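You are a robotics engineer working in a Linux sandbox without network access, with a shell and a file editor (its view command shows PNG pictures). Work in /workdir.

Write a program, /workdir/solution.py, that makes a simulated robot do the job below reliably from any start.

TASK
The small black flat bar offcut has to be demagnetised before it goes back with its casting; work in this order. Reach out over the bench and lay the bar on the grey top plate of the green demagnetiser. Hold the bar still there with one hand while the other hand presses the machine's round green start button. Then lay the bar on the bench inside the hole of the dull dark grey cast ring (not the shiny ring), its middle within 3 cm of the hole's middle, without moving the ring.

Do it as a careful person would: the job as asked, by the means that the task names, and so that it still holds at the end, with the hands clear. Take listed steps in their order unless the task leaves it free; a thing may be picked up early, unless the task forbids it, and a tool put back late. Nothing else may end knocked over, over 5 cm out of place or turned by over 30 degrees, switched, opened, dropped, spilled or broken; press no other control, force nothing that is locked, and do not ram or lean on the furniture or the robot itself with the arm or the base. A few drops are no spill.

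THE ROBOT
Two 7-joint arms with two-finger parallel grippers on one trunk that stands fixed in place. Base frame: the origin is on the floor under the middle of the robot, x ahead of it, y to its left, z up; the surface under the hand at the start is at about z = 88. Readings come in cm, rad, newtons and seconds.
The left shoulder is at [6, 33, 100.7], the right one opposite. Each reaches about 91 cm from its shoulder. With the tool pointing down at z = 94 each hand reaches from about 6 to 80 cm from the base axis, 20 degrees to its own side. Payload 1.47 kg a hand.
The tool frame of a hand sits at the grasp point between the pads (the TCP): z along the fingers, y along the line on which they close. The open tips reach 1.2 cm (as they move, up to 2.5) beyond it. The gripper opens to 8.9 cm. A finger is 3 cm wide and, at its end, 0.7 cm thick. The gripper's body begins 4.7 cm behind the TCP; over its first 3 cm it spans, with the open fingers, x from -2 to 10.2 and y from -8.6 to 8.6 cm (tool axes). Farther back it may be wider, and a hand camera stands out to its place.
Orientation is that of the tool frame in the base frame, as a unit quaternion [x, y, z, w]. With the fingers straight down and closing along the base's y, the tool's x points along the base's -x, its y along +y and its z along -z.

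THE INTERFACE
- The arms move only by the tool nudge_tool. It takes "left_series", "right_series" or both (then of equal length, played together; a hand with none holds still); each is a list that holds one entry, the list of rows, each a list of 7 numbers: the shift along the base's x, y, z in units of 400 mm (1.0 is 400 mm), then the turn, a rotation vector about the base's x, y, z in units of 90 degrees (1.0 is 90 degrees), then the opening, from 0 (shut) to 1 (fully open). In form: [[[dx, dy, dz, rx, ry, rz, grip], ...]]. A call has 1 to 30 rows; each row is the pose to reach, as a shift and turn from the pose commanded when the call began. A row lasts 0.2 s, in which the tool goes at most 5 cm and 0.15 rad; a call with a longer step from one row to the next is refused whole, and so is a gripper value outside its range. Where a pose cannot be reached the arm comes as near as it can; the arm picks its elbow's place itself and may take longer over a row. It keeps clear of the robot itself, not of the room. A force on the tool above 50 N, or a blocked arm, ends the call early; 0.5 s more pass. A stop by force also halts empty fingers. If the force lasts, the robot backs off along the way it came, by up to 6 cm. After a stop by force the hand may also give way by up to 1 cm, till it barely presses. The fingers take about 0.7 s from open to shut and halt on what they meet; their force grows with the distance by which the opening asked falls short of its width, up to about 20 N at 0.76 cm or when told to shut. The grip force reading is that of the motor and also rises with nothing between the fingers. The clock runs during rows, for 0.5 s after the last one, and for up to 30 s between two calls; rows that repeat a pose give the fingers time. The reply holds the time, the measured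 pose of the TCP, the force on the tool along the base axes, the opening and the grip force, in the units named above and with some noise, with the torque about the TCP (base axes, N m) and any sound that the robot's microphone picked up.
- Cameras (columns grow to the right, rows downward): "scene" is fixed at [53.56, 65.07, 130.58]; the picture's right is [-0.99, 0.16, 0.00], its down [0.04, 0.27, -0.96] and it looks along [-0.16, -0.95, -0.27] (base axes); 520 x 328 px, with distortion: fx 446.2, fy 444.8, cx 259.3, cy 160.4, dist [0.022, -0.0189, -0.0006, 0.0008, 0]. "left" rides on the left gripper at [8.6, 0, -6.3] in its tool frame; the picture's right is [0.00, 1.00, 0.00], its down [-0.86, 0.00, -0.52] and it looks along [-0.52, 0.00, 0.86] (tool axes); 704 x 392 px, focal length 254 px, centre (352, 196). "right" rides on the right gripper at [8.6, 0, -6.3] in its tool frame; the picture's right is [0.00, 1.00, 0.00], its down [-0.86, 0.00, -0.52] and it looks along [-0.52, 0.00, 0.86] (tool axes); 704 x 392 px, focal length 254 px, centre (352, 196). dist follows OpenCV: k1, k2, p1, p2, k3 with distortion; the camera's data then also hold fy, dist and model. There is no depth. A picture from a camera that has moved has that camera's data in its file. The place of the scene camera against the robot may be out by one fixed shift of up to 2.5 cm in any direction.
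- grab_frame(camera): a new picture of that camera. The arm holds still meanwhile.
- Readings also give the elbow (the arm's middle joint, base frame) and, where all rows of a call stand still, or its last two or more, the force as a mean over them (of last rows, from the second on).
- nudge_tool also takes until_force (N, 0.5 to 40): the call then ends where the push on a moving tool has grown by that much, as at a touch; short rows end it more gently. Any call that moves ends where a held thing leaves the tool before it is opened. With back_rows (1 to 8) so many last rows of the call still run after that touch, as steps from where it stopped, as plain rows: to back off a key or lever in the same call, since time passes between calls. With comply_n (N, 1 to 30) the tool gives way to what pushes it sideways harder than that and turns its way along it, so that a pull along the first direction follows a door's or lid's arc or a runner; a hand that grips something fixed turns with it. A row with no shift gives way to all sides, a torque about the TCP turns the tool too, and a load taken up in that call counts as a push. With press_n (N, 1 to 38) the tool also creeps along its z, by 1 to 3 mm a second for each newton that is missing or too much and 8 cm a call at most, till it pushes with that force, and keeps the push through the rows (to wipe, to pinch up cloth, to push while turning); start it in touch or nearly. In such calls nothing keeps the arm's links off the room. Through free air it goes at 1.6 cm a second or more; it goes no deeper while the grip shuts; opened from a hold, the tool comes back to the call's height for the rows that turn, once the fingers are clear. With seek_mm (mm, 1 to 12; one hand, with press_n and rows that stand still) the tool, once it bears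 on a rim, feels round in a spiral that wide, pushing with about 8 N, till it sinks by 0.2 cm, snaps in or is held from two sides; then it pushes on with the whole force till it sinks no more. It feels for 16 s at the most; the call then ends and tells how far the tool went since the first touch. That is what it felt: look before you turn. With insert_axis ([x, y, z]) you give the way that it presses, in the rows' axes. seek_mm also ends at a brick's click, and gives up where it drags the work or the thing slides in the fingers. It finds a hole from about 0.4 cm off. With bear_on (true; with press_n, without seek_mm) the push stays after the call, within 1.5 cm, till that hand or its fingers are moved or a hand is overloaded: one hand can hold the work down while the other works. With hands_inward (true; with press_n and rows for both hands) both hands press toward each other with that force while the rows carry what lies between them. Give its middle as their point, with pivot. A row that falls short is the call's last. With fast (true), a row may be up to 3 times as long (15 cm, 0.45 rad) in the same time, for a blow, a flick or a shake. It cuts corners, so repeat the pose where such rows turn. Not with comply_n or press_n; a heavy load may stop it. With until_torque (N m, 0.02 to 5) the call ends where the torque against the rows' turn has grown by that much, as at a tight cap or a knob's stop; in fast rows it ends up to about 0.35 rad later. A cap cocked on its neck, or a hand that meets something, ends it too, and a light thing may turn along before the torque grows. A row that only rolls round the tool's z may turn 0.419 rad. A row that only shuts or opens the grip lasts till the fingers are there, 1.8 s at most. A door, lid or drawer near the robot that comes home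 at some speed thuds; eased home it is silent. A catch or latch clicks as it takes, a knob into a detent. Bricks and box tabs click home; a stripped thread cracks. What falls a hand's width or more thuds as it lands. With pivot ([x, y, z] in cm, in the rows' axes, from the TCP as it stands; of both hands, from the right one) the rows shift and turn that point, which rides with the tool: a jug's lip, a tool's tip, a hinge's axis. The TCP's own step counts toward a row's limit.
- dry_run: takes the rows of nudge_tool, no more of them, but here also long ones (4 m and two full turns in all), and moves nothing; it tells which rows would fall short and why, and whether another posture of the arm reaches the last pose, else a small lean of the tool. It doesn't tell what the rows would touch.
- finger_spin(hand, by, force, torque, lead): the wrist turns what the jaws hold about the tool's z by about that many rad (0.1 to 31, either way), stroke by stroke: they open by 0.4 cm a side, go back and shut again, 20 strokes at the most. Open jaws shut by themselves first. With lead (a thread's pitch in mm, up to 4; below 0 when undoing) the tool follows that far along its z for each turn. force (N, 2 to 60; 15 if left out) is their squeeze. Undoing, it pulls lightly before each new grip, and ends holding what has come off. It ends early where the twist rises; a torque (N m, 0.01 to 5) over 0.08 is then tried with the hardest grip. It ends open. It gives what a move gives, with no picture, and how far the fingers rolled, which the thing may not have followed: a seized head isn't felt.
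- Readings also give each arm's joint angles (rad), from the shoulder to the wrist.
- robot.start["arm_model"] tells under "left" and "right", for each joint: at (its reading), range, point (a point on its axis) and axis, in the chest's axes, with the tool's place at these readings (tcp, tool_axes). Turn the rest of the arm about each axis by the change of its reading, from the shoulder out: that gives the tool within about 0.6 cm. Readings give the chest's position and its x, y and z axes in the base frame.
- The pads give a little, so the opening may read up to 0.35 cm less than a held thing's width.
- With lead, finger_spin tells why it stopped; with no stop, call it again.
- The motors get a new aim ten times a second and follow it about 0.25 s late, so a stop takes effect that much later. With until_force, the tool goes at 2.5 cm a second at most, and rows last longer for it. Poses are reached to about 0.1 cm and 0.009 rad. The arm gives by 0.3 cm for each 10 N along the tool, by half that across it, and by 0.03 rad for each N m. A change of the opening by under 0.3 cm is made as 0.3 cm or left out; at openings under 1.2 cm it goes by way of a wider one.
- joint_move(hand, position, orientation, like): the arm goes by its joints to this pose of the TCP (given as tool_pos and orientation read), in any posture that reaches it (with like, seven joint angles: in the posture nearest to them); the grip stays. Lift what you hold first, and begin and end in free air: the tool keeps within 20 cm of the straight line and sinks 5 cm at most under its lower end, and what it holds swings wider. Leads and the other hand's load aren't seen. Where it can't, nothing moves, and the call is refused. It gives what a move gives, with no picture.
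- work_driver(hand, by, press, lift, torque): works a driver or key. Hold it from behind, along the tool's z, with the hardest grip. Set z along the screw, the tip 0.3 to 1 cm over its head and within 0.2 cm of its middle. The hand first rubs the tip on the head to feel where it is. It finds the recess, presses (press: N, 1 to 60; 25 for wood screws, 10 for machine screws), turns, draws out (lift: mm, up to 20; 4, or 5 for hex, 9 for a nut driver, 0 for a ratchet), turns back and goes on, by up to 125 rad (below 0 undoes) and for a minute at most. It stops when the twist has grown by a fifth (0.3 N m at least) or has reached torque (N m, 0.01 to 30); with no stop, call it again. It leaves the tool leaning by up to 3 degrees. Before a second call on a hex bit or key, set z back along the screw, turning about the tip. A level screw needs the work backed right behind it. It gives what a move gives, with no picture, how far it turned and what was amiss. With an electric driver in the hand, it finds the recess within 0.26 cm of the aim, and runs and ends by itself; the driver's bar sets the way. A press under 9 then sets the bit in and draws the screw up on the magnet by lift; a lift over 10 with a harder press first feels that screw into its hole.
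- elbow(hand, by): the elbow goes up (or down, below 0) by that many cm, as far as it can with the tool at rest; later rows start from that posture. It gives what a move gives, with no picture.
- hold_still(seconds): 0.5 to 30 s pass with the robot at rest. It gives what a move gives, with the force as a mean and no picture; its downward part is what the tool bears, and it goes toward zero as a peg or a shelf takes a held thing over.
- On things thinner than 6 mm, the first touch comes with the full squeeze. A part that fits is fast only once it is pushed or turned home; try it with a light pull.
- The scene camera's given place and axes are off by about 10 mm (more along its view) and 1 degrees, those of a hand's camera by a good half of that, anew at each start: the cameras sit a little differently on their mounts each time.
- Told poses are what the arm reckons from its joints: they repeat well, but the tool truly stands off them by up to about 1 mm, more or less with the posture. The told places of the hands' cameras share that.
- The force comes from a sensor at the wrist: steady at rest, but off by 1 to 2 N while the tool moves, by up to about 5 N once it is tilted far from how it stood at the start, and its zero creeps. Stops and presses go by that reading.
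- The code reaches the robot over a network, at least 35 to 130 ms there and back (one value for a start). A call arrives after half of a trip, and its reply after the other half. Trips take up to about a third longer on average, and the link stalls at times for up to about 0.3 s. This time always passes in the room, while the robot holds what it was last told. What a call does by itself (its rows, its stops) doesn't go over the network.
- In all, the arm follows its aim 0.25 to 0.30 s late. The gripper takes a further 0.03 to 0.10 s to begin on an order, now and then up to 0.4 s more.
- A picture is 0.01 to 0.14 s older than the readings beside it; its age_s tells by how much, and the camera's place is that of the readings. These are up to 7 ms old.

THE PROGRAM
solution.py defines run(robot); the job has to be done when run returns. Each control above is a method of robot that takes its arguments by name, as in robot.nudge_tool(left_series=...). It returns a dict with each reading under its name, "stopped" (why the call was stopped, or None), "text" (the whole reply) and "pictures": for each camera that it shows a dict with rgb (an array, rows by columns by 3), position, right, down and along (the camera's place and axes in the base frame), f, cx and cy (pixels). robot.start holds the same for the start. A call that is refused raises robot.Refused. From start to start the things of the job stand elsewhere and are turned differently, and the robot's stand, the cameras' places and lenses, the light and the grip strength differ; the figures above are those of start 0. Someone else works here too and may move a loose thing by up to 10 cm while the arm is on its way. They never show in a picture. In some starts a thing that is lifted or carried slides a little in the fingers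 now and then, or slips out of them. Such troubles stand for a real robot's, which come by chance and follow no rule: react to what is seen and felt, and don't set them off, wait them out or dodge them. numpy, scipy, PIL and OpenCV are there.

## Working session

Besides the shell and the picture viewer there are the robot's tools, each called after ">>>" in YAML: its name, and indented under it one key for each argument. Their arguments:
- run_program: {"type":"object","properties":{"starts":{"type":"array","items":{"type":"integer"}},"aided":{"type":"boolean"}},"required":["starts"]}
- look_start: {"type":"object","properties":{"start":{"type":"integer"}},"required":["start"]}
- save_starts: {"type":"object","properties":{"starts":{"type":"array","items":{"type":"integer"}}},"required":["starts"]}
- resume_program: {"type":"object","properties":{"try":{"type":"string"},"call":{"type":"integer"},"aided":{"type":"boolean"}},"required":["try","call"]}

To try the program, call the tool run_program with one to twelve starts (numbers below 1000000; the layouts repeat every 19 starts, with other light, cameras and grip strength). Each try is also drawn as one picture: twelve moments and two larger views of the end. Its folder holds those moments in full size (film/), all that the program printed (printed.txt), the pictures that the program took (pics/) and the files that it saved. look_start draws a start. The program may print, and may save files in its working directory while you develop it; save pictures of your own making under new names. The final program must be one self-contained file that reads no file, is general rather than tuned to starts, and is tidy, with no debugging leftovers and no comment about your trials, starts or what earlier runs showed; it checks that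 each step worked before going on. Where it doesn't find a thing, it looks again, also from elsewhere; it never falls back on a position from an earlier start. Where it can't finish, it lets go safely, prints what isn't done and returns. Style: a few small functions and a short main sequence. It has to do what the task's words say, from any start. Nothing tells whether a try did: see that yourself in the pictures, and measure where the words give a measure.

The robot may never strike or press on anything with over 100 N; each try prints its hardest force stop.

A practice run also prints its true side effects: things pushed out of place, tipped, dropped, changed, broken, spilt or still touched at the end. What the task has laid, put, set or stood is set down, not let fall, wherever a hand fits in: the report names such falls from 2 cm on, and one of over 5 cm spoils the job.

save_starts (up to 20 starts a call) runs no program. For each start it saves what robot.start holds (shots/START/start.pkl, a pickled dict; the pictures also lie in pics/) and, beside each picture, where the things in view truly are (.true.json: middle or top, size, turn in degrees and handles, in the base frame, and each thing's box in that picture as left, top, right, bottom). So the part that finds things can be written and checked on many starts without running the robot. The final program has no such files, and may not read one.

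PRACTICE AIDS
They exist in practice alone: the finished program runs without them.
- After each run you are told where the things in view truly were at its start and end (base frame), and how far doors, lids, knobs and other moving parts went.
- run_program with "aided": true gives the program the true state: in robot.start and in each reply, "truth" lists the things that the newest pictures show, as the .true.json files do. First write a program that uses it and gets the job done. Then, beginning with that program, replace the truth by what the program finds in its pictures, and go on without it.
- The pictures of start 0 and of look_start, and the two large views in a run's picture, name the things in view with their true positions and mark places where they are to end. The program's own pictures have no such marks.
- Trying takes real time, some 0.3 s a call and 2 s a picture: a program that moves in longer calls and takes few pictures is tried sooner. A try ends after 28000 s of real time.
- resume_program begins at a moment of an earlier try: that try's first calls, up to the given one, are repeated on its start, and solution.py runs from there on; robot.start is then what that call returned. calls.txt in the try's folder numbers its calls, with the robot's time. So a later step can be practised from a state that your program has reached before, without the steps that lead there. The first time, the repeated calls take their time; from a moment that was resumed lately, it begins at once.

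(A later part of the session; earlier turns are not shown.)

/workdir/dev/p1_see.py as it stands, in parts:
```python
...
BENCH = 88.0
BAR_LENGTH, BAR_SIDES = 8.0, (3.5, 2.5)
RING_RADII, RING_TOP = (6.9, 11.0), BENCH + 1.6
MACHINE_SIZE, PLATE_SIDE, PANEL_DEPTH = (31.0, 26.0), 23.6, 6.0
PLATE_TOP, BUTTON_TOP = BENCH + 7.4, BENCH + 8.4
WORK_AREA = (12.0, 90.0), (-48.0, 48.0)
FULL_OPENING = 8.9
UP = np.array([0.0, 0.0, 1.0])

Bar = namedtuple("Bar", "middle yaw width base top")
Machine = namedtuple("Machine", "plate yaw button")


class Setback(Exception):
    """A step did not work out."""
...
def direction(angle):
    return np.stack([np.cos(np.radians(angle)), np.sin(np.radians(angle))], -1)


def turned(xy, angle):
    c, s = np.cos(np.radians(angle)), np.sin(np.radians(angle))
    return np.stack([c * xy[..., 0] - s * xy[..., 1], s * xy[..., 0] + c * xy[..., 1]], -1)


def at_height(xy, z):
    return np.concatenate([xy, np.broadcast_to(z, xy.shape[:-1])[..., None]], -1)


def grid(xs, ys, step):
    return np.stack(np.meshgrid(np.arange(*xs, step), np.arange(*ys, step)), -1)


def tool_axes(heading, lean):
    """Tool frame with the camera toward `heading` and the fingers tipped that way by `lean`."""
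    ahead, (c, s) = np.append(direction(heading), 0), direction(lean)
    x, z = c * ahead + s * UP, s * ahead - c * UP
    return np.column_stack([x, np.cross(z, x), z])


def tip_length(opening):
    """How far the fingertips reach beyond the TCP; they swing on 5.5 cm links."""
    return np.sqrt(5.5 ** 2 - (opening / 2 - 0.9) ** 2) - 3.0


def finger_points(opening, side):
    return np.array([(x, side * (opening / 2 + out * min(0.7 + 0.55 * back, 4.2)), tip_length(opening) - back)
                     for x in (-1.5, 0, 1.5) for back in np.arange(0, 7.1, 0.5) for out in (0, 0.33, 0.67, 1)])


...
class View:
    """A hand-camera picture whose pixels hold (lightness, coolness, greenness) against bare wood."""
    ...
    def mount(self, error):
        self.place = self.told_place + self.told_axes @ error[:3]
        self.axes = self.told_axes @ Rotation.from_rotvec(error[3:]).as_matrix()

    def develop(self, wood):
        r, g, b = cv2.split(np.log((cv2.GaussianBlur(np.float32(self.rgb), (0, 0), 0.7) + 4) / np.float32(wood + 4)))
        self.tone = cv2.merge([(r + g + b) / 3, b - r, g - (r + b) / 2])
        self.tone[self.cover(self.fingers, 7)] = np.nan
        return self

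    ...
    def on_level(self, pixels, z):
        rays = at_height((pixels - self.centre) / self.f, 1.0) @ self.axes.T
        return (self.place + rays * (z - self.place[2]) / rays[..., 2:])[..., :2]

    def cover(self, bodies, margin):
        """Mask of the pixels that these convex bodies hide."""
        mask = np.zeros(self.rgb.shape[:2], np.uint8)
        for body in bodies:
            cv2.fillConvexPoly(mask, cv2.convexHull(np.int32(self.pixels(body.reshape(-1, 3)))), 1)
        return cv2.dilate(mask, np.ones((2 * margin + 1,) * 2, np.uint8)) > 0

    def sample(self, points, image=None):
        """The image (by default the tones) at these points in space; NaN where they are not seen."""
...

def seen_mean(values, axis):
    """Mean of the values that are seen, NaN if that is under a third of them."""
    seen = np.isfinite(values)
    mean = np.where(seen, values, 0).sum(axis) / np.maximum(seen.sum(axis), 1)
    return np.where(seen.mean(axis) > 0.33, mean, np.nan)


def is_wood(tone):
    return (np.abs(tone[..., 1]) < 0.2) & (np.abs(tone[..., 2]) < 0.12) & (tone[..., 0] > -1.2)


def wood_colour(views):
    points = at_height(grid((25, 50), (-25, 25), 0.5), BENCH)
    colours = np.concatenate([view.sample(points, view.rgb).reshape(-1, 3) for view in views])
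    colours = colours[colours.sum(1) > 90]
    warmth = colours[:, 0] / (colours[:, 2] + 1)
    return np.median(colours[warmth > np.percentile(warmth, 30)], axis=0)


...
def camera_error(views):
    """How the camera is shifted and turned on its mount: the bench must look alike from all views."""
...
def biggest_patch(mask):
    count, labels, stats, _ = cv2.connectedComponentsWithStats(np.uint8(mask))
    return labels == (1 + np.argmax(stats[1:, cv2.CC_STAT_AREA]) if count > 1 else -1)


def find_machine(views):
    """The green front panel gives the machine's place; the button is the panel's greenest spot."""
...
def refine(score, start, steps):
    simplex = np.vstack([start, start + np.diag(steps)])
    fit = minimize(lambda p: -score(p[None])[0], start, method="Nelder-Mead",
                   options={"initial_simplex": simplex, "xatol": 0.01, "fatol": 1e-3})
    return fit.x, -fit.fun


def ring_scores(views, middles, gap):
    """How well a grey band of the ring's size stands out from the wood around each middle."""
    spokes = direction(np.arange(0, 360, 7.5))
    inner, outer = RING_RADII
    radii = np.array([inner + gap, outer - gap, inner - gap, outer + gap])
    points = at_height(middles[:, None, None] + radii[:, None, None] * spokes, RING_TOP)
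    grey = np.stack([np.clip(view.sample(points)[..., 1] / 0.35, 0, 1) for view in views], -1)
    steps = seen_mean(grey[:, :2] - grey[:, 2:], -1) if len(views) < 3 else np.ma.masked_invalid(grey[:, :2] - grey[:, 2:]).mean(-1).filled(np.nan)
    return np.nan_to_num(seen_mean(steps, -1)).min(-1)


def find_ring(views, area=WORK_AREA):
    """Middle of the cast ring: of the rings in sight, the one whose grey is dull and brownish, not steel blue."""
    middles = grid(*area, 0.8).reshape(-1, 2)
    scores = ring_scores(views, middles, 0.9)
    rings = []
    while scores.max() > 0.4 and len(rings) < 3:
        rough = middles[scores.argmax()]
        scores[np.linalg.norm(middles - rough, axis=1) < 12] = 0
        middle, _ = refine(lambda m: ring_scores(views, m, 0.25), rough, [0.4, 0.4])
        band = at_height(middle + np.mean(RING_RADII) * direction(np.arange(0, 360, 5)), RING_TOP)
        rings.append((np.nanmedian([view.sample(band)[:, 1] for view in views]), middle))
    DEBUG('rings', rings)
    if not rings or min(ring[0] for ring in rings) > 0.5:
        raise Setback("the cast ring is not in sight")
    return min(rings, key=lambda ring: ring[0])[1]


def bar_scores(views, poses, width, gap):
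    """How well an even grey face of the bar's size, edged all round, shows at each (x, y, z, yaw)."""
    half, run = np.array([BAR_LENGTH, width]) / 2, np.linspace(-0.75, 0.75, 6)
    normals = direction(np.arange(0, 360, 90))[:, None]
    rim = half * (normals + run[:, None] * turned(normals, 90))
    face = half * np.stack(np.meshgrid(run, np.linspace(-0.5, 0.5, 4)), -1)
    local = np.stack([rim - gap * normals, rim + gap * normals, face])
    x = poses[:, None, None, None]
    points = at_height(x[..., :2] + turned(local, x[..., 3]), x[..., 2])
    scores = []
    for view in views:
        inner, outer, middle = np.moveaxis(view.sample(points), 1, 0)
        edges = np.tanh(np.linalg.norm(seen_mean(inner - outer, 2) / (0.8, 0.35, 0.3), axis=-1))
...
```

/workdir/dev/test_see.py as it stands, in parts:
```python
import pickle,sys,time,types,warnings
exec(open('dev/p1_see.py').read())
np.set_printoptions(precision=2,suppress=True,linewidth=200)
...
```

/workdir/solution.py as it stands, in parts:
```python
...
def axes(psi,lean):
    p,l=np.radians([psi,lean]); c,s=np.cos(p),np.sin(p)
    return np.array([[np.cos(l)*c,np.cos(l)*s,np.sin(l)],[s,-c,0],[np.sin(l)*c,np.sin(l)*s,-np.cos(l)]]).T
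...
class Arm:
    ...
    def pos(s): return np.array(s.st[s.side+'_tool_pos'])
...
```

```bash
cd /workdir; python3 - <<'E'
s=open('dev/p1_see.py').read()
a=s.index('def ring_scores')
s=s[:a]+'''def ring_scores(views, middles, gap):
    """How well a grey band of the ring's size stands out from the wood around each middle."""
    inner, outer = RING_RADII
    radii = np.array([inner + gap, outer - gap, inner - gap, outer + gap])
    points = at_height(middles[:, None, None] + radii[:, None, None] * direction(np.arange(0, 360, 7.5)), RING_TOP)
    grey = np.array([np.clip(view.sample(points)[..., 1] / 0.35, 0, 1) for view in views])
    steps = seen_mean(seen_mean(grey[:, :, :2] - grey[:, :, 2:], 0), -1, least=0.25)
    return np.nan_to_num(steps).min(-1)


def find_ring(views, area=WORK_AREA):
    """Middle of the cast ring: of the rings in sight, the one whose grey is brownish, not steel blue."""
    middles = grid(*area, 0.8).reshape(-1, 2)
    scores = ring_scores(views, middles, 0.9)
    rings = []
    while scores.max() > 0.45:
        rough = middles[scores.argmax()]
        scores[np.linalg.norm(middles - rough, axis=1) < 15] = 0
        middle, _ = refine(lambda m: ring_scores(views, m, 0.25), rough, [0.4, 0.4])
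        band = at_height(middle + np.mean(RING_RADII) * direction(np.arange(0, 360, 5)), RING_TOP)
        rings.append((np.nanmedian([view.sample(band) @ (0, 1, 1) for view in views]), middle))
    DEBUG("rings", rings)
    blueness, middle = min(rings, key=lambda ring: ring[0], default=(1, None))
    if blueness > 0.46:
        raise Setback("the cast ring is not in sight")
    return middle


def bar_scores(views, poses, width, gaps):
    """How well an even grey face of the bar's size, edged all round, shows at each (x, y, z, yaw)."""
    half, run = np.array([BAR_LENGTH, width]) / 2 - 0.1, np.linspace(-0.75, 0.75, 6)
    normals = direction(np.arange(0, 360, 90))[:, None]
    rim = half * (normals + run[:, None] * turned(normals, 90))
    face = half * np.stack(np.meshgrid(run, np.linspace(-0.5, 0.5, 4)), -1)
    local = np.stack([face] + [rim + sign * gap * normals for gap in gaps for sign in (-1, 1)])
    pose = poses[:, None, None, None]
    points = at_height(pose[..., :2] + turned(local, pose[..., 3]), pose[..., 2])
    scores = []
    for view in views:
        tones = view.sample(points) / TONE_STEP
        edges = np.tanh(np.linalg.norm(seen_mean(tones[:, 1::2] - tones[:, 2::2], 3), axis=-1))
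        edges = np.nan_to_num(edges, nan=0.3).mean(1)
        inside = tones[:, 0].reshape(len(poses), -1, 3)
        mean = seen_mean(inside, 1, least=0.5)
        uneven = seen_mean(np.linalg.norm((inside - mean[:, None]) * (0.6, 1, 1), axis=-1), 1)
        off_colour = np.maximum(np.abs(mean * TONE_STEP - BAR_TONE) - BAR_TONE_RANGE, 0) @ (1, 4, 4)
        scores.append((edges.mean(1) + edges.min(1)) / 2 - 2 * np.maximum(uneven - 0.12, 0) - off_colour)
    return np.nan_to_num(seen_mean(np.maximum(scores, 0), 0), nan=0)


def fit_bar(views, bar):
    """The bar's place made exact, and how well the pictures bear it out."""
    def score(poses):
        return bar_scores(views, np.insert(poses, 2, bar.top, axis=1), bar.width, (0.12, 0.25, 0.45))

    pose, best = refine(score, np.append(bar.middle, bar.yaw), [0.3, 0.3, 4])
    return bar._replace(middle=pose[:2], yaw=pose[2]), best


def on_machine(machine, xy, margin=0.0):
    local = turned(xy - machine.plate, -machine.yaw) + (PANEL_DEPTH / 2, 0)
    return (np.abs(local) < np.array(MACHINE_SIZE) / 2 + margin).all(-1)


def find_bar(views, machine, area=WORK_AREA):
    """The bar, lying on either of its long faces on the bench or on the machine."""
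    spots = grid(*area, 0.6).reshape(-1, 2)
    bases = np.where(on_machine(machine, spots), PLATE_TOP, BENCH)
    found = []
    for width, height in (BAR_SIDES, BAR_SIDES[::-1]):
        tops = at_height(spots, bases + height)
        tones = np.array([view.sample(tops) for view in views])
        grey = (np.abs(tones - BAR_TONE) < 1.4 * BAR_TONE_RANGE).all(-1)
        tops = tops[grey.sum(0) > 0.6 * np.isfinite(tones[..., 0]).sum(0)]
        poses = np.array([(*top, yaw) for top in tops for yaw in range(0, 180, 12)]).reshape(-1, 4)
        if len(poses):
            batches = np.array_split(poses, len(poses) // 3000 + 1)
            scores = np.concatenate([bar_scores(views, batch, width, [0.6]) for batch in batches])
            for *middle, top, yaw in poses[np.argsort(-scores)[:3]]:
                found.append(fit_bar(views, Bar(middle, yaw, width, top - height, top)))
    DEBUG("bars", [(np.round(b.middle, 1), round(b.yaw), b.width, b.base, round(s, 2)) for b, s in found])
    bar, score = max(found, key=lambda item: item[1], default=(None, 0))
    if score < 0.35:
        raise Setback("the bar is not in sight")
    return bar


def read_display(view, machine):
    """'running' for RUN and a field, 'zero' for 0 G, 'field' for any other value, None if not legible."""
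    step = 0.08
    local = grid((-13.0, 13.0), (-3.5, 3.5), step)[..., ::-1] * -1 - ((PLATE_SIDE + PANEL_DEPTH) / 2 + 0.5, 0)
    red = np.nan_to_num(view.sample(at_height(machine.plate + turned(local, machine.yaw), PLATE_TOP), view.rgb)[..., 0], nan=128)
    dark = cv2.morphologyEx(np.uint8(red < 0.55 * np.median(red)), cv2.MORPH_CLOSE, np.ones((13, 13), np.uint8))
    for outline in cv2.findContours(dark, cv2.RETR_EXTERNAL, cv2.CHAIN_APPROX_SIMPLE)[0]:
        x, y, w, h = cv2.boundingRect(outline)
        if 8 < w * step < 12 and 2.2 < h * step < 4.2:
            window = red[y + 2:y + h - 2, x + 3:x + w - 3]
            count, labels, stats, _ = cv2.connectedComponentsWithStats(np.uint8(window > 0.7 * window.max()))
            glyphs = sorted((*stats[i, :4], i) for i in range(1, count) if stats[i, 3] > 0.25 * h)
            if len(glyphs) < 2:
                return None
            if glyphs[-1][0] + glyphs[-1][2] - glyphs[0][0] > 0.75 * w:
                return "running"
            x, y, w, h, label = glyphs[0]
            ink = labels[y:y + h, x:x + w] == label
            hollow = not ink[int(0.3 * h):int(0.7 * h), w // 2].any()
            DEBUG("display", hollow, np.mean(ink == ink[::-1, ::-1]))
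            return "zero" if hollow and np.mean(ink == ink[::-1, ::-1]) > 0.75 else "field"
    return None
'''
s=s.replace('''def seen_mean(values, axis):
    """Mean of the values that are seen, NaN if that is under a third of them."""''','''def seen_mean(values, axis, least=0.0):
    """Mean of the values that are seen; NaN unless their share is over `least`."""''').replace('seen.mean(axis) > 0.33','seen.mean(axis) > least')
s=s.replace('''FULL_OPENING = 8.9
''','''FULL_OPENING = 8.9
LEAN = 20.0                  # tipped forward by this much, the left hand reaches the plate's middle
OUTWARD = -35.0              # heading of the left hand along its arm
TONE_STEP = np.array([0.8, 0.35, 0.3])
BAR_TONE, BAR_TONE_RANGE = np.array([-0.45, 0.45, -0.04]), np.array([0.5, 0.1, 0.05])
''').replace('''Machine = namedtuple("Machine", "plate yaw button")
''','''Machine = namedtuple("Machine", "plate yaw button")
Grasp = namedtuple("Grasp", "heading span opening shift")
''').replace('PANEL_DEPTH = (31.0, 26.0), 23.6, 6.0','PANEL_DEPTH = (31.0, 26.0), 23.6, 6.0')
open('dev/p1_see.py','w').write(s)
E
cat > dev/p2_act.py <<'E'


# ---------------------------------------------------------------- moving

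class Hand:
    """One arm, steered by the TCP's place and by the heading and lean of tool_axes."""

    def __init__(self, robot, side):
        self.robot, self.side, self.grip = robot, side, FULL_OPENING
        self.read(robot.start)

    def read(self, reply):
        self.pos = np.array(reply[f"{self.side}_tool_pos"])
        self.axes = Rotation.from_quat(reply[f"{self.side}_orientation"]).as_matrix()
        self.opening = reply[f"{self.side}_grip_width"]
        self.push = reply[f"{self.side}_ft_force"][2]
        lowest = -215 if self.side == "left" else -145      # the wrist cannot turn past this heading
        heading = np.degrees(np.arctan2(self.axes[0, 1], -self.axes[1, 1]))
        self.pose = np.array([*self.pos, (heading - lowest) % 360 + lowest, np.degrees(np.arcsin(self.axes[2, 0]))])
        return reply

    def row(self, pose):
        turn = Rotation.from_matrix(tool_axes(*pose[3:]) @ self.axes.T).as_rotvec()
        return np.r_[(pose[:3] - self.pos) / 40, turn / (np.pi / 2), self.grip / FULL_OPENING].tolist()

    def nudge(self, rows, **options):
        return self.read(self.robot.nudge_tool(**{f"{self.side}_series": [rows]}, **options))

    def move(self, pos, heading=None, lean=None, step=4.0, until_force=None):
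        """Go straight to a pose. With until_force a touch may end the move; the reply tells so."""
        goal = np.r_[pos, self.pose[3] if heading is None else heading, self.pose[4] if lean is None else lean]
        way = goal - self.pose
        count = int(max(np.linalg.norm(way[:3]) / step, np.linalg.norm(way[3:]) / 7.5)) + 1
        poses = np.linspace(self.pose, goal, count + 1)[1:]
        options = {"until_force": until_force} if until_force else {}
        for part in np.array_split(poses, (count + 21) // 22):
            reply = self.nudge([self.row(pose) for pose in part], **options)
            if reply["stopped"] and until_force:
                return reply
            if reply["stopped"] or np.linalg.norm(part[-1, :3] - self.pos) > 1.0:
                raise Setback(f"the {self.side} hand did not get there ({reply['stopped'] or 'out of reach'})")
        return reply

    def rise_to(self, z, step=3.0):
        if z > self.pos[2] + 0.3:
            self.move(at_height(self.pos[:2], z), step=step)

    def set_grip(self, opening):
        self.grip = min(opening, FULL_OPENING)
        self.nudge([[0, 0, 0, 0, 0, 0, self.grip / FULL_OPENING]] * 3)

    def press_down(self, force):
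        """Bear straight down, and keep doing so until this hand is moved again."""
        self.nudge([[0, 0, 0, 0, 0, 0, self.grip / FULL_OPENING]] * 8, press_n=force, insert_axis=[0, 0, -1], bear_on=True)

    def reaches(self, places, heading):
        goals = [np.r_[place, heading, LEAN] for place in places]
        poses = [*np.linspace(self.pose, goals[0], 4)[1:], *goals[1:]]
        reply = self.robot.dry_run(**{f"{self.side}_series": [[self.row(pose) for pose in poses]]})
        return "fall short" not in reply["text"]

    def picture(self):
        return View(self.robot.grab_frame(camera=self.side)["pictures"][self.side], self)


# ---------------------------------------------------------------- choosing a grasp

def hand_points(opening):
    """The fingers and the underside of the gripper with its camera, in tool axes."""
    body = [(x, y, z) for x, z in ((-2, -4.7), (0, -4.7), (2, -4.7), (-2.5, -6.2), (-3, -7.7), (3, -7.7), (4, -11))
            for y in range(-5, 6)]
    fittings = [(x, y, z) for x, z in ((-6, -7.7), (-4.5, -7.7), (7.5, -6), (9, -5), (10.2, -5.5)) for y in (-2, 0, 2)]
    return np.vstack([finger_points(opening, -1), finger_points(opening, 1), body, fittings])


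def grasp_point(grasp, middle, base):
    """Where the TCP is when the bar rests with its middle there, the fingertips just over its base."""
    (c, s), tip = direction(LEAN), tip_length(grasp.span)
    return at_height(middle + direction(grasp.heading) * (grasp.shift - s * (tip - 1.0)), base + 0.35 + c * tip + s * 1.5)


def obstacles(view, bar, machine, ring):
    """Points that fill whatever stands around the bar, from a picture taken straight above it."""
    xy = grid(*around(bar.middle, 15), 0.4).reshape(-1, 2)
    radius = np.linalg.norm(xy - ring, axis=1)
    heights = np.select([np.linalg.norm(xy - machine.button, axis=1) < 1.6, on_machine(machine, xy, 0.2),
                         (radius > RING_RADII[0]) & (radius < RING_RADII[1])], [BUTTON_TOP, PLATE_TOP, RING_TOP], BENCH)
    bench = np.zeros(view.rgb.shape[:2], np.uint8)
    cv2.fillConvexPoly(bench, cv2.convexHull(cv2.findNonZero(np.uint8(biggest_patch(is_wood(view.tone))))), 1)
    red = view.tone[..., 2] < -0.3
    other = np.isfinite(view.tone[..., 0]) & ~is_wood(view.tone) & (bench > 0)
    box = at_height(bar.middle + turned(CORNERS * (BAR_LENGTH, bar.width), bar.yaw), bar.top)
    housing = at_height(machine.plate + turned(CORNERS * MACHINE_SIZE - (PANEL_DEPTH / 2, 0), machine.yaw), PLATE_TOP)
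    other &= ~view.cover([np.vstack([body, at_height(body[:, :2], base)]) for body, base in ((box, bar.base), (housing, BENCH))], 4)
    pixels = np.stack(np.meshgrid(*map(np.arange, other.shape[::-1])), -1)
    other &= np.abs(np.linalg.norm(view.on_level(pixels, RING_TOP) - ring, axis=-1) - np.mean(RING_RADII)) > 2.8
    kinds = np.dstack([other, other & (view.tone[..., 2] > 0.03) & (view.tone[..., 0] < -0.4), red])
    kinds = cv2.morphologyEx(np.uint8(kinds), cv2.MORPH_OPEN, np.ones((5, 5), np.uint8))
    for kind, height in enumerate((4.5, 6.5, 12.0)):            # small steel parts, dark green tin, red vice
        for z in (BENCH + 1.5, BENCH + min(height, 6.0)):
            there = view.sample(at_height(xy, z), kinds)[:, kind] > 0.5
            heights[there] = np.maximum(heights[there], BENCH + height)
    return np.vstack([at_height(xy, heights - depth)[heights - depth > bar.base + 0.3] for depth in np.arange(0, 12, 0.5)] + [(0, 0, 0)])


def choose_grasp(hand, bar, solid):
    """The reachable grasp with the most room; across the bar's middle where there is a choice."""
    tree, options = cKDTree(solid), []
    for quarter in range(-5, 5):
        heading = bar.yaw % 180 + 90 * quarter
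        if quarter % 2:
            ways = [(BAR_LENGTH, FULL_OPENING, 0, 0.45)]
        else:
            ways = [(bar.width, bar.width + play, shift, 0.2 * abs(shift) + 0.2 * (play < 2))
                    for play in (2.6, 1.3) for shift in (0, -1, 1, -1.8, 1.8)]
        for span, opening, shift, cost in ways if -200 < heading < 120 else []:
            grasp = Grasp(heading, span, opening, shift)
            points = grasp_point(grasp, bar.middle, bar.base) + hand_points(opening) @ tool_axes(heading, LEAN).T
            room = tree.query(points)[0].min()
            if room > 0.35:
                options.append((min(room, 1.5) - cost - abs(heading - OUTWARD) / 400, grasp, room))
    DEBUG("grasps", [(round(o[0], 2), np.round(o[1], 1), round(o[2], 1)) for o in sorted(options, reverse=True)[:6]])
    for _, grasp, _ in sorted(options, reverse=True):
        tcp = grasp_point(grasp, bar.middle, bar.base)
        if hand.reaches([tcp + 11 * UP, tcp + 5 * UP, tcp], grasp.heading):
            return grasp
    raise Setback("there is no room to take hold of the bar")


# ---------------------------------------------------------------- the job

class Job:
    SURVEY = [((38, 8, 122), -180, 0), ((42, 26, 124), -90, 20), ((42, -8, 124), -90, 20), ((26, 0, 122), 0, 25)]
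    RIGHT_REST = (20, -52, 120)
    CARRY_BASE = BUTTON_TOP + 2.0

    def __init__(self, robot):
        self.robot, self.left, self.right = robot, Hand(robot, "left"), Hand(robot, "right")
        self.wood = self.camera_error = self.machine = self.ring = self.bar_near = self.grasp = None
        self.surveys = 0

    def look(self):
        view = self.left.picture()
        view.mount(self.camera_error)
        return view.develop(self.wood)

    def look_down_on(self, xy, heading=OUTWARD):
        """A picture from straight above that place, or from as near to that as the arm reaches."""
        self.left.rise_to(self.CARRY_BASE + 6)
        for back in (6, 12, 18, 24):
            place = at_height(xy - back * direction(heading), BENCH + 25)
            if self.left.reaches([place], heading):
                break
        self.left.move(place, heading, LEAN)
        return self.look()

    def survey(self):
        """Look over the whole bench, each time from other places, for the machine, the ring and the bar."""
        self.left.rise_to(self.CARRY_BASE + 6)
        aside = 6 * direction(130 * self.surveys) * (self.surveys > 0)
        self.surveys += 1
        views = []
        for place, heading, lean in self.SURVEY:
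            self.left.move(place + at_height(aside, 0), heading, lean)
            views.append(self.left.picture())
        self.wood = wood_colour(views)
        if self.camera_error is None:
            self.camera_error = camera_error([view.develop(self.wood) for view in views])
        for view in views:
            view.mount(self.camera_error)
            view.develop(self.wood)
        self.machine, self.ring = find_machine(views), find_ring(views)
        self.bar_near = find_bar(views, self.machine).middle

    def locate_bar(self):
        """The bar, and the picture from above that shows it."""
        if self.bar_near is None:
            self.survey()
        for _ in range(3):
            near, self.bar_near = self.bar_near, None
            view = self.look_down_on(near)
            bar = find_bar([view], self.machine, around(near, 16))
            self.bar_near = bar.middle
            if np.linalg.norm(bar.middle - near) < 4:
                break
        return bar, view

    def still_there(self, bar, tolerance):
        """The bar's place as seen from here; a setback if it has gone from where it was."""
        seen, score = fit_bar([self.look()], bar)
        DEBUG("track", seen.middle - bar.middle, seen.yaw - bar.yaw, score)
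        if score < 0.25 or np.linalg.norm(seen.middle - bar.middle) > tolerance or abs(seen.yaw - bar.yaw) > 6:
            raise Setback("the bar has been moved")
        return seen

    def holding(self):
        return self.grasp is not None and self.left.grip == 0 and abs(self.left.opening - self.grasp.span) < 0.45

    def pick_up(self):
        left = self.left
        bar, view = self.locate_bar()
        grasp = choose_grasp(left, bar, obstacles(view, bar, self.machine, self.ring))
        askew = grasp.heading - bar.yaw
        left.grip = grasp.opening
        left.move(at_height(grasp_point(grasp, bar.middle, bar.base)[:2], left.pos[2]), grasp.heading)
        for above in (10, 4):
            left.move(grasp_point(grasp, bar.middle, bar.base + above), grasp.heading, step=2.5)
            bar = self.still_there(bar, 0.7)
            grasp = grasp._replace(heading=bar.yaw + askew)
        tcp = grasp_point(grasp, bar.middle, bar.base)
        left.move(tcp + 3.3 * UP, grasp.heading)
        if left.move(tcp, step=0.6, until_force=5)["stopped"] and left.pos[2] > tcp[2] + 0.5:
            raise Setback("the fingers met something on their way down")
        self.still_there(bar, 1.0)
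        self.grasp = grasp
        left.set_grip(0)
        if not self.holding():
            raise Setback("the fingers did not close on the bar")

    def carry_to(self, middle, heading):
        """Lift the bar clear of everything and bring it over that place."""
        tcp = grasp_point(self.grasp._replace(heading=heading), middle, self.CARRY_BASE)
        self.left.rise_to(tcp[2], step=2.0)
        self.left.move(tcp, heading, LEAN, step=3.0)
        if not self.holding():
            raise Setback("the bar slipped out of the fingers")

    def lower_onto(self, middle, base):
        """Bring the bar down until it bears on that surface; tells how far it has slid in the fingers."""
        left = self.left
        tcp = grasp_point(self.grasp._replace(heading=left.pose[3]), middle, base)
        left.move(tcp + 2.5 * UP, step=2.0)
        touched = left.move(tcp - 0.8 * UP, step=0.4, until_force=7)["stopped"]
        if not self.holding():
            raise Setback("the bar slipped out of the fingers")
        if not touched:
            raise Setback("the bar did not come to bear")
        return left.pos[2] - tcp[2]

    def lay_on_plate(self):
        for short in (0, 2, 4, 6):
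            spot = self.machine.plate - short * direction(OUTWARD)
            farther = grasp_point(self.grasp._replace(heading=OUTWARD), spot + 2 * direction(OUTWARD), self.CARRY_BASE)
            if self.left.reaches([farther], OUTWARD):
                break
        self.carry_to(spot, OUTWARD)
        slid = self.lower_onto(spot, PLATE_TOP)
        if slid > 0.35:
            self.left.set_grip(self.grasp.span + 0.9)
            self.left.move(self.left.pos - slid * UP, step=0.4, until_force=5)
            self.left.set_grip(0)
        self.left.press_down(6)
        if not self.holding() or self.left.push < 1.5:
            raise Setback("the bar is not held down on the plate")

    def press_start(self):
        """Press the button and watch the display until the cycle has ended at 0 G."""
        right, button = self.right, self.machine.button
        watch = at_height(button + turned(np.array([-4.0, -2.0]), self.machine.yaw), BUTTON_TOP + 10)
        on_button = at_height(button, BUTTON_TOP + tip_length(0))
        right.move(watch, 180, 0)
        right.move(on_button + 1.2 * UP, step=2.5)
        clicked = "click" in right.move(on_button - 1.0 * UP, step=0.3, until_force=8)["text"]
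        right.move(on_button + 2 * UP)
        right.move(watch)
        shown = [read_display(right.picture(), self.machine)]
        while len(shown) < 2 or shown[-1] in ("running", None) and len(shown) < 6:
            self.left.read(self.robot.hold_still(seconds=5))
            shown.append(read_display(right.picture(), self.machine))
        DEBUG("press", clicked, shown)
        if not (clicked or "running" in shown) or shown[-1] != "zero" or not self.holding():
            raise Setback(f"the demagnetiser did not run down to 0 G (its display: {shown[-1]})")

    def rest_right_hand(self):
        self.right.grip = 0
        self.right.rise_to(BUTTON_TOP + 9)
        self.right.move(self.RIGHT_REST, 180, 0)

    def demagnetise(self):
        self.rest_right_hand()
        if not self.holding():
            self.pick_up()
        self.lay_on_plate()
        self.press_start()
        self.rest_right_hand()

    def ring_below(self):
        view = self.look()
        held = self.left.pos + turned3(self.grasp, self.left)
        view.tone[view.cover([held], 6)] = np.nan
        return find_ring([view], around(self.ring, 12))

    def lay_in_ring(self):
        if not self.holding():
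            self.pick_up()
        for _ in range(4):
            heading = next((h for h in OUTWARD + np.array([0, -45, 45, -90, 90]) if self.left.reaches(
                [grasp_point(self.grasp._replace(heading=h), self.ring, z) for z in (self.CARRY_BASE, BENCH)], h)), OUTWARD)
            self.carry_to(self.ring, heading)
            aimed, self.ring = self.ring, self.ring_below()
            DEBUG("ring", self.ring - aimed)
            if np.linalg.norm(self.ring - aimed) < 1.0:
                break
        if self.lower_onto(self.ring, BENCH) > 1.3:
            raise Setback("the bar does not go down inside the ring")
        self.left.press_down(2)
        self.left.set_grip(self.grasp.span + 1.4)
        self.left.rise_to(self.left.pos[2] + 3, step=1.0)
        self.bar_near = self.ring
        bar, view = self.locate_bar()
        off = np.linalg.norm(bar.middle - find_ring([view], around(self.ring, 12)))
        if off > 2.3:
            raise Setback(f"the bar lies {off:.1f} cm from the middle of the ring")
        print(f"The bar lies {off:.1f} cm from the middle of the ring.")

    def recover(self):
        """After a setback: a hand without the bar opens and draws back, to look for it afresh."""
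        for hand in (self.left, self.right):
            hand.read(self.robot.hold_still(seconds=0.5))
        if not self.holding():
            if self.left.grip == 0:
                self.bar_near = self.left.pos[:2]
                self.left.set_grip(self.left.opening + 1.5)
            self.left.rise_to(self.CARRY_BASE + 6)


def persist(job, step, tries=8):
    for _ in range(tries):
        try:
            step()
            return True
        except (Setback, job.robot.Refused) as why:
            print(f"Setback: {why}.")
            job.recover()
    return False


def run(robot):
    job = Job(robot)
    if not persist(job, job.demagnetise):
        print("Not done: the bar is not demagnetised, and not in the ring.")
    elif not persist(job, job.lay_in_ring):
        print("Not done: the bar is demagnetised, but not in the ring.")
    else:
        print("Done.")
E
python3 - <<'E'
s=open('/workdir/dev/p1_see.py').read()
s=s.replace('''def tool_axes(''','''def around(xy, reach):
    return (xy[0] - reach, xy[0] + reach), (xy[1] - reach, xy[1] + reach)


def tool_axes(''',1).replace('''UP = np.array([0.0, 0.0, 1.0])
''','''UP = np.array([0.0, 0.0, 1.0])
CORNERS = np.array([(-1, -1), (1, -1), (1, 1), (-1, 1)]) / 2
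''')
open('/workdir/dev/p1_see.py','w').write(s)
s=open('/workdir/dev/p2_act.py').read()
s=s.replace('''        held = self.left.pos + turned3(self.grasp, self.left)
        view.tone[view.cover([held], 6)] = np.nan
''','''        size = (BAR_LENGTH + 2, 4) if self.grasp.span < BAR_LENGTH else (4.5, BAR_LENGTH)
        outline = self.left.pos[:2] + turned(CORNERS * size + (0.5 - self.grasp.shift, 0), self.left.pose[3])
        view.tone[view.cover([np.array([at_height(outline, self.left.pos[2] + z) for z in (-3.5, 0.5)])], 3)] = np.nan
''')
open('/workdir/dev/p2_act.py','w').write(s)
E
cat > dev/dbg.py <<'E'


# ---- debug wrapper (development only)
import pickle as _pk, builtins as _b
np.set_printoptions(precision=2, suppress=True, linewidth=200)
_LOG = []
def DEBUG(*a):
    _b.print("   D", " ".join(str(x) for x in a).replace("np.float64", "").replace("np.float32", "").replace("array", ""), file=open("out.txt", "a"))
def print(*a):
    _b.print(*a); _b.print("P", *a, file=open("out.txt", "a"))
_nudge, _picture, _run = Hand.nudge, Hand.picture, run
def _n(self, rows, **o):
    r = _nudge(self, rows, **o)
    extra = [l[:120] for l in r["text"].split("\n") if not l.startswith(("left", "right", "chest", "clock", "stopped"))]
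    _b.print(r["clock"], self.side[0], len(rows), list(o), self.pose, "w", self.opening, "F", r[self.side + "_ft_force"], "gf", r[self.side + "_grasp_force"], (r["stopped"] or "")[:110], extra or "", file=open("out.txt", "a"))
    return r
def _p(self):
    r = self.robot.grab_frame(camera=self.side); r["tool"] = (self.pos, self.axes, self.opening); _LOG.append(r)
    t = {t["name"]: t for t in r.get("truth", [])}.get("flat bar offcut")
    DEBUG("pic", len(_LOG) - 1, self.side, t and (t["centre"], t["yaw"], t["tilt"]))
    return View(r["pictures"][self.side], self)
Hand.nudge, Hand.picture = _n, _p
def run(robot):
    try:
        _run(robot)
    finally:
        _pk.dump(_LOG, open("log.pkl", "wb"))
E
cat > dev/build.sh <<'E'
cd /workdir
if [ "$1" = clean ]; then cat dev/p1_see.py dev/p2_act.py | grep -v '^ *DEBUG(' > solution.py; else cat dev/p1_see.py dev/p2_act.py dev/dbg.py > solution.py; fi
python3 -m py_compile solution.py && wc -l solution.py
E
sh dev/build.sh
cat >> dev/test_see.py <<'E'
    print('    ',[read_display(View(r['pictures']['right'],types.SimpleNamespace(pos=r['tool'][0],axes=r['tool'][1],opening=0)),m) for r in pickle.load(open(d+'/log.pkl','rb')) if 'right' in r['pictures']])
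E
python3 dev/test_see.py -v runs/004_start* | cut -c1-250 | grep -v -E "^ +\(\(2"
```

```text
701 solution.py
      ('rings', [((0.4595957323908806), ([78.32, 16.26])), ((0.3308778703212738), ([23.73, 17.11]))])
      ('bars', [(([27.4, -5.3]), 90, 3.5, (88.0), (0.64)), (([27.4, -5.3]), 90, 3.5, (88.0), (0.64)), (([27.4, -5.3]), 90, 3.5, (88.0), (0.64)), (([27.5, -5. ]), 77, 2.5, (88.0), (0.34)), (([27.5, -5. ]), 101, 2.5, (88.0), (0.33)), (([27.5, -5. ]), 7
runs/004_start1 err [-0.04  0.31 -0.44] [ 0.02 -0.7   0.17] plate [-0.3  0.2] 0.0 btn [-0.08  0.13] ring [ 0.03 -0.09] bar [0.16 0.03] 90.0 t [0.46 0.14 0.47 4.15]
     [ 0.03 -0.06] 0.2 s0.70 | [ 0.07 -0.09] 0.2 s0.75 | [ 0.03 -0.04] 0.2 s0.77 | [ 0.02 -0.06] 0.6 s0.67
      ('display', False, (0.5194444444444445))
      ('display', True, (0.9692780337941628))
     ['field', 'running', 'zero']
      ('rings', [((0.4867715574800968), ([78.16, 20.75])), ((0.33947068452835083), ([44.41, 22.18]))])
      ('bars', [(([21.3,  3.3]), 90, 3.5, (88.0), (0.65)), (([21.3,  3.3]), 90, 3.5, (88.0), (0.65)), (([21.3,  3.3]), 90, 3.5, (88.0), (0.65)), (([21.7,  3.5]), 78, 2.5, (88.0), (0.36)), (([21.7,  3.4]), 102, 2.5, (88.0), (0.36)), (([21.7,  3.5]), 7
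runs/004_start11 err [-0.23  0.3   0.09] [-0.06 -1.06  0.27] plate [-0.5  0.1] 0.0 btn [-0.2   0.08] ring [-0.09 -0.12] bar [0.14 0.01] 89.9 t [0.35 0.14 0.46 4.04]
     [-0.03 -0.04] 0.1 s0.71 | [-0.04 -0.01] 1.2 s0.76 | [-0.14  0.03] -0.5 s0.82 | [-0.08 -0.01] -0.0 s0.73
      ('display', False, (0.5013333333333333))
      ('display', True, (0.8556067588325653))
     ['field', 'running', 'zero']
      ('rings', [((0.5127421151846647), ([83.08, 15.83])), ((0.35123567283153534), ([30.13,  9.52]))])
      ('bars', [(([ 43.4, -24.9]), 90, 3.5, (88.0), (0.66)), (([ 43.4, -24.9]), 90, 3.5, (88.0), (0.66)), (([ 43.4, -24.9]), 90, 3.5, (88.0), (0.66)), (([ 43.2, -24.3]), 101, 2.5, (88.0), (0.34)), (([ 43.2, -24.3]), 77, 2.5, (88.0), (0.34)), (([ 43.2
runs/004_start13 err [-0.01 -0.26 -0.22] [-0.29 -0.46  0.63] plate [-0.5  0.1] 0.0 btn [-0.27 -0.06] ring [-0.07 -0.08] bar [-0.26 -0.04] 90.1 t [0.35 0.14 0.46 4.19]
     [-0.12  0.04] 0.3 s0.69 | [-0.12 -0.  ] -0.7 s0.72 | [-0.01  0.04] 0.5 s0.80 | [0.2 0.2] 2.0 s0.00
      ('display', False, (0.52))
      ('display', True, (0.8678955453149002))
     ['field', 'running', 'zero']
      ('rings', [((0.4917532433755696), ([78.08, 21.21])), ((0.3492417633533478), ([48.68, 22.79]))])
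      ('bars', [(([21.4, 13.8]), 92, 3.5, (88.0), (0.64)), (([21.4, 13.8]), 92, 3.5, (88.0), (0.64)), (([21.4, 13.8]), 92, 3.5, (88.0), (0.64)), (([21.8, 13.8]), 99, 2.5, (88.0), (0.42)), (([21.8, 13.8]), 82, 2.5, (88.0), (0.42)), (([21.8, 13.9]), 82
runs/004_start16 err [-0.19  0.74  0.3 ] [0.35 0.18 0.63] plate [-0.5  0.3] 0.0 btn [-0.2   0.24] ring [-0.02 -0.11] bar [0.19 0.17] 91.7 t [0.33 0.14 0.5  3.49]
     [-0.    0.07] -0.0 s0.71 | [-0.02 -0.01] 0.2 s0.76 | [0.02 0.  ] 0.3 s0.77 | [ 0.06 -0.06] 0.8 s0.55
      ('display', False, (0.5090497737556561))
      ('display', False, (0.5104895104895105))
     ['field', 'running', 'field']
      ('rings', [((0.4861531504429877), ([83.05, 15.94])), ((0.37778450176119804), ([32.03,  2.37]))])
      ('bars', [(([ 26.4, -19.2]), 91, 3.5, (88.0), (0.58)), (([ 26.4, -19.3]), 91, 3.5, (88.0), (0.58)), (([ 26.4, -19.3]), 91, 3.5, (88.0), (0.58)), (([ 26.7, -18.6]), 84, 2.5, (88.0), (0.38)), (([ 26.7, -18.6]), 84, 2.5, (88.0), (0.38)), (([ 26.7,
runs/004_start5 err [ 0.31 -0.12 -0.21] [ 0.21 -0.13 -0.15] plate [-0.3  0.1] 0.0 btn [-0.15 -0.03] ring [-0.07 -0.13] bar [ 0.   -0.07] 91.2 t [0.34 0.13 0.45 3.44]
     [-0.07 -0.13] 0.1 s0.71 | [ 0.06 -0.09] -0.3 s0.73 | [ 0.06 -0.07] 0.3 s0.80 | [0.12 0.23] 1.7 s0.28
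      ('display', False, (0.5180995475113123))
      ('display', True, (0.9478260869565217))
     ['field', 'running', 'zero']
      ('rings', [((0.4982195175252855), ([78.12, 20.8 ])), ((0.3567641135305166), ([37.59, 18.78]))])
      ('bars', [(([ 33. , -23.7]), 90, 3.5, (88.0), (0.68)), (([ 33. , -23.6]), 90, 3.5, (88.0), (0.68)), (([ 33. , -23.7]), 90, 3.5, (88.0), (0.68)), (([ 33., -23.]), 102, 2.5, (88.0), (0.36)), (([ 33. , -22.9]), 78, 2.5, (88.0), (0.36)), (([ 33., -
runs/004_start9 err [ 0.14 -0.94 -0.26] [-0.63 -0.31 -0.08] plate [-0.5  0. ] 0.0 btn [-0.14  0.04] ring [-0.11 -0.22] bar [-0.04  0.05] 90.0 t [0.37 0.15 0.48 4.15]
     [ 0.08 -0.09] 0.2 s0.70 | [ 0.02 -0.12] -0.2 s0.72 | [0.2 0.2] 2.0 s0.00 | [ 0.04 -0.17] 0.6 s0.69
      ('display', False, (0.5583333333333333))
      ('display', True, (0.9258064516129032))
     ['field', 'running', 'zero']
```

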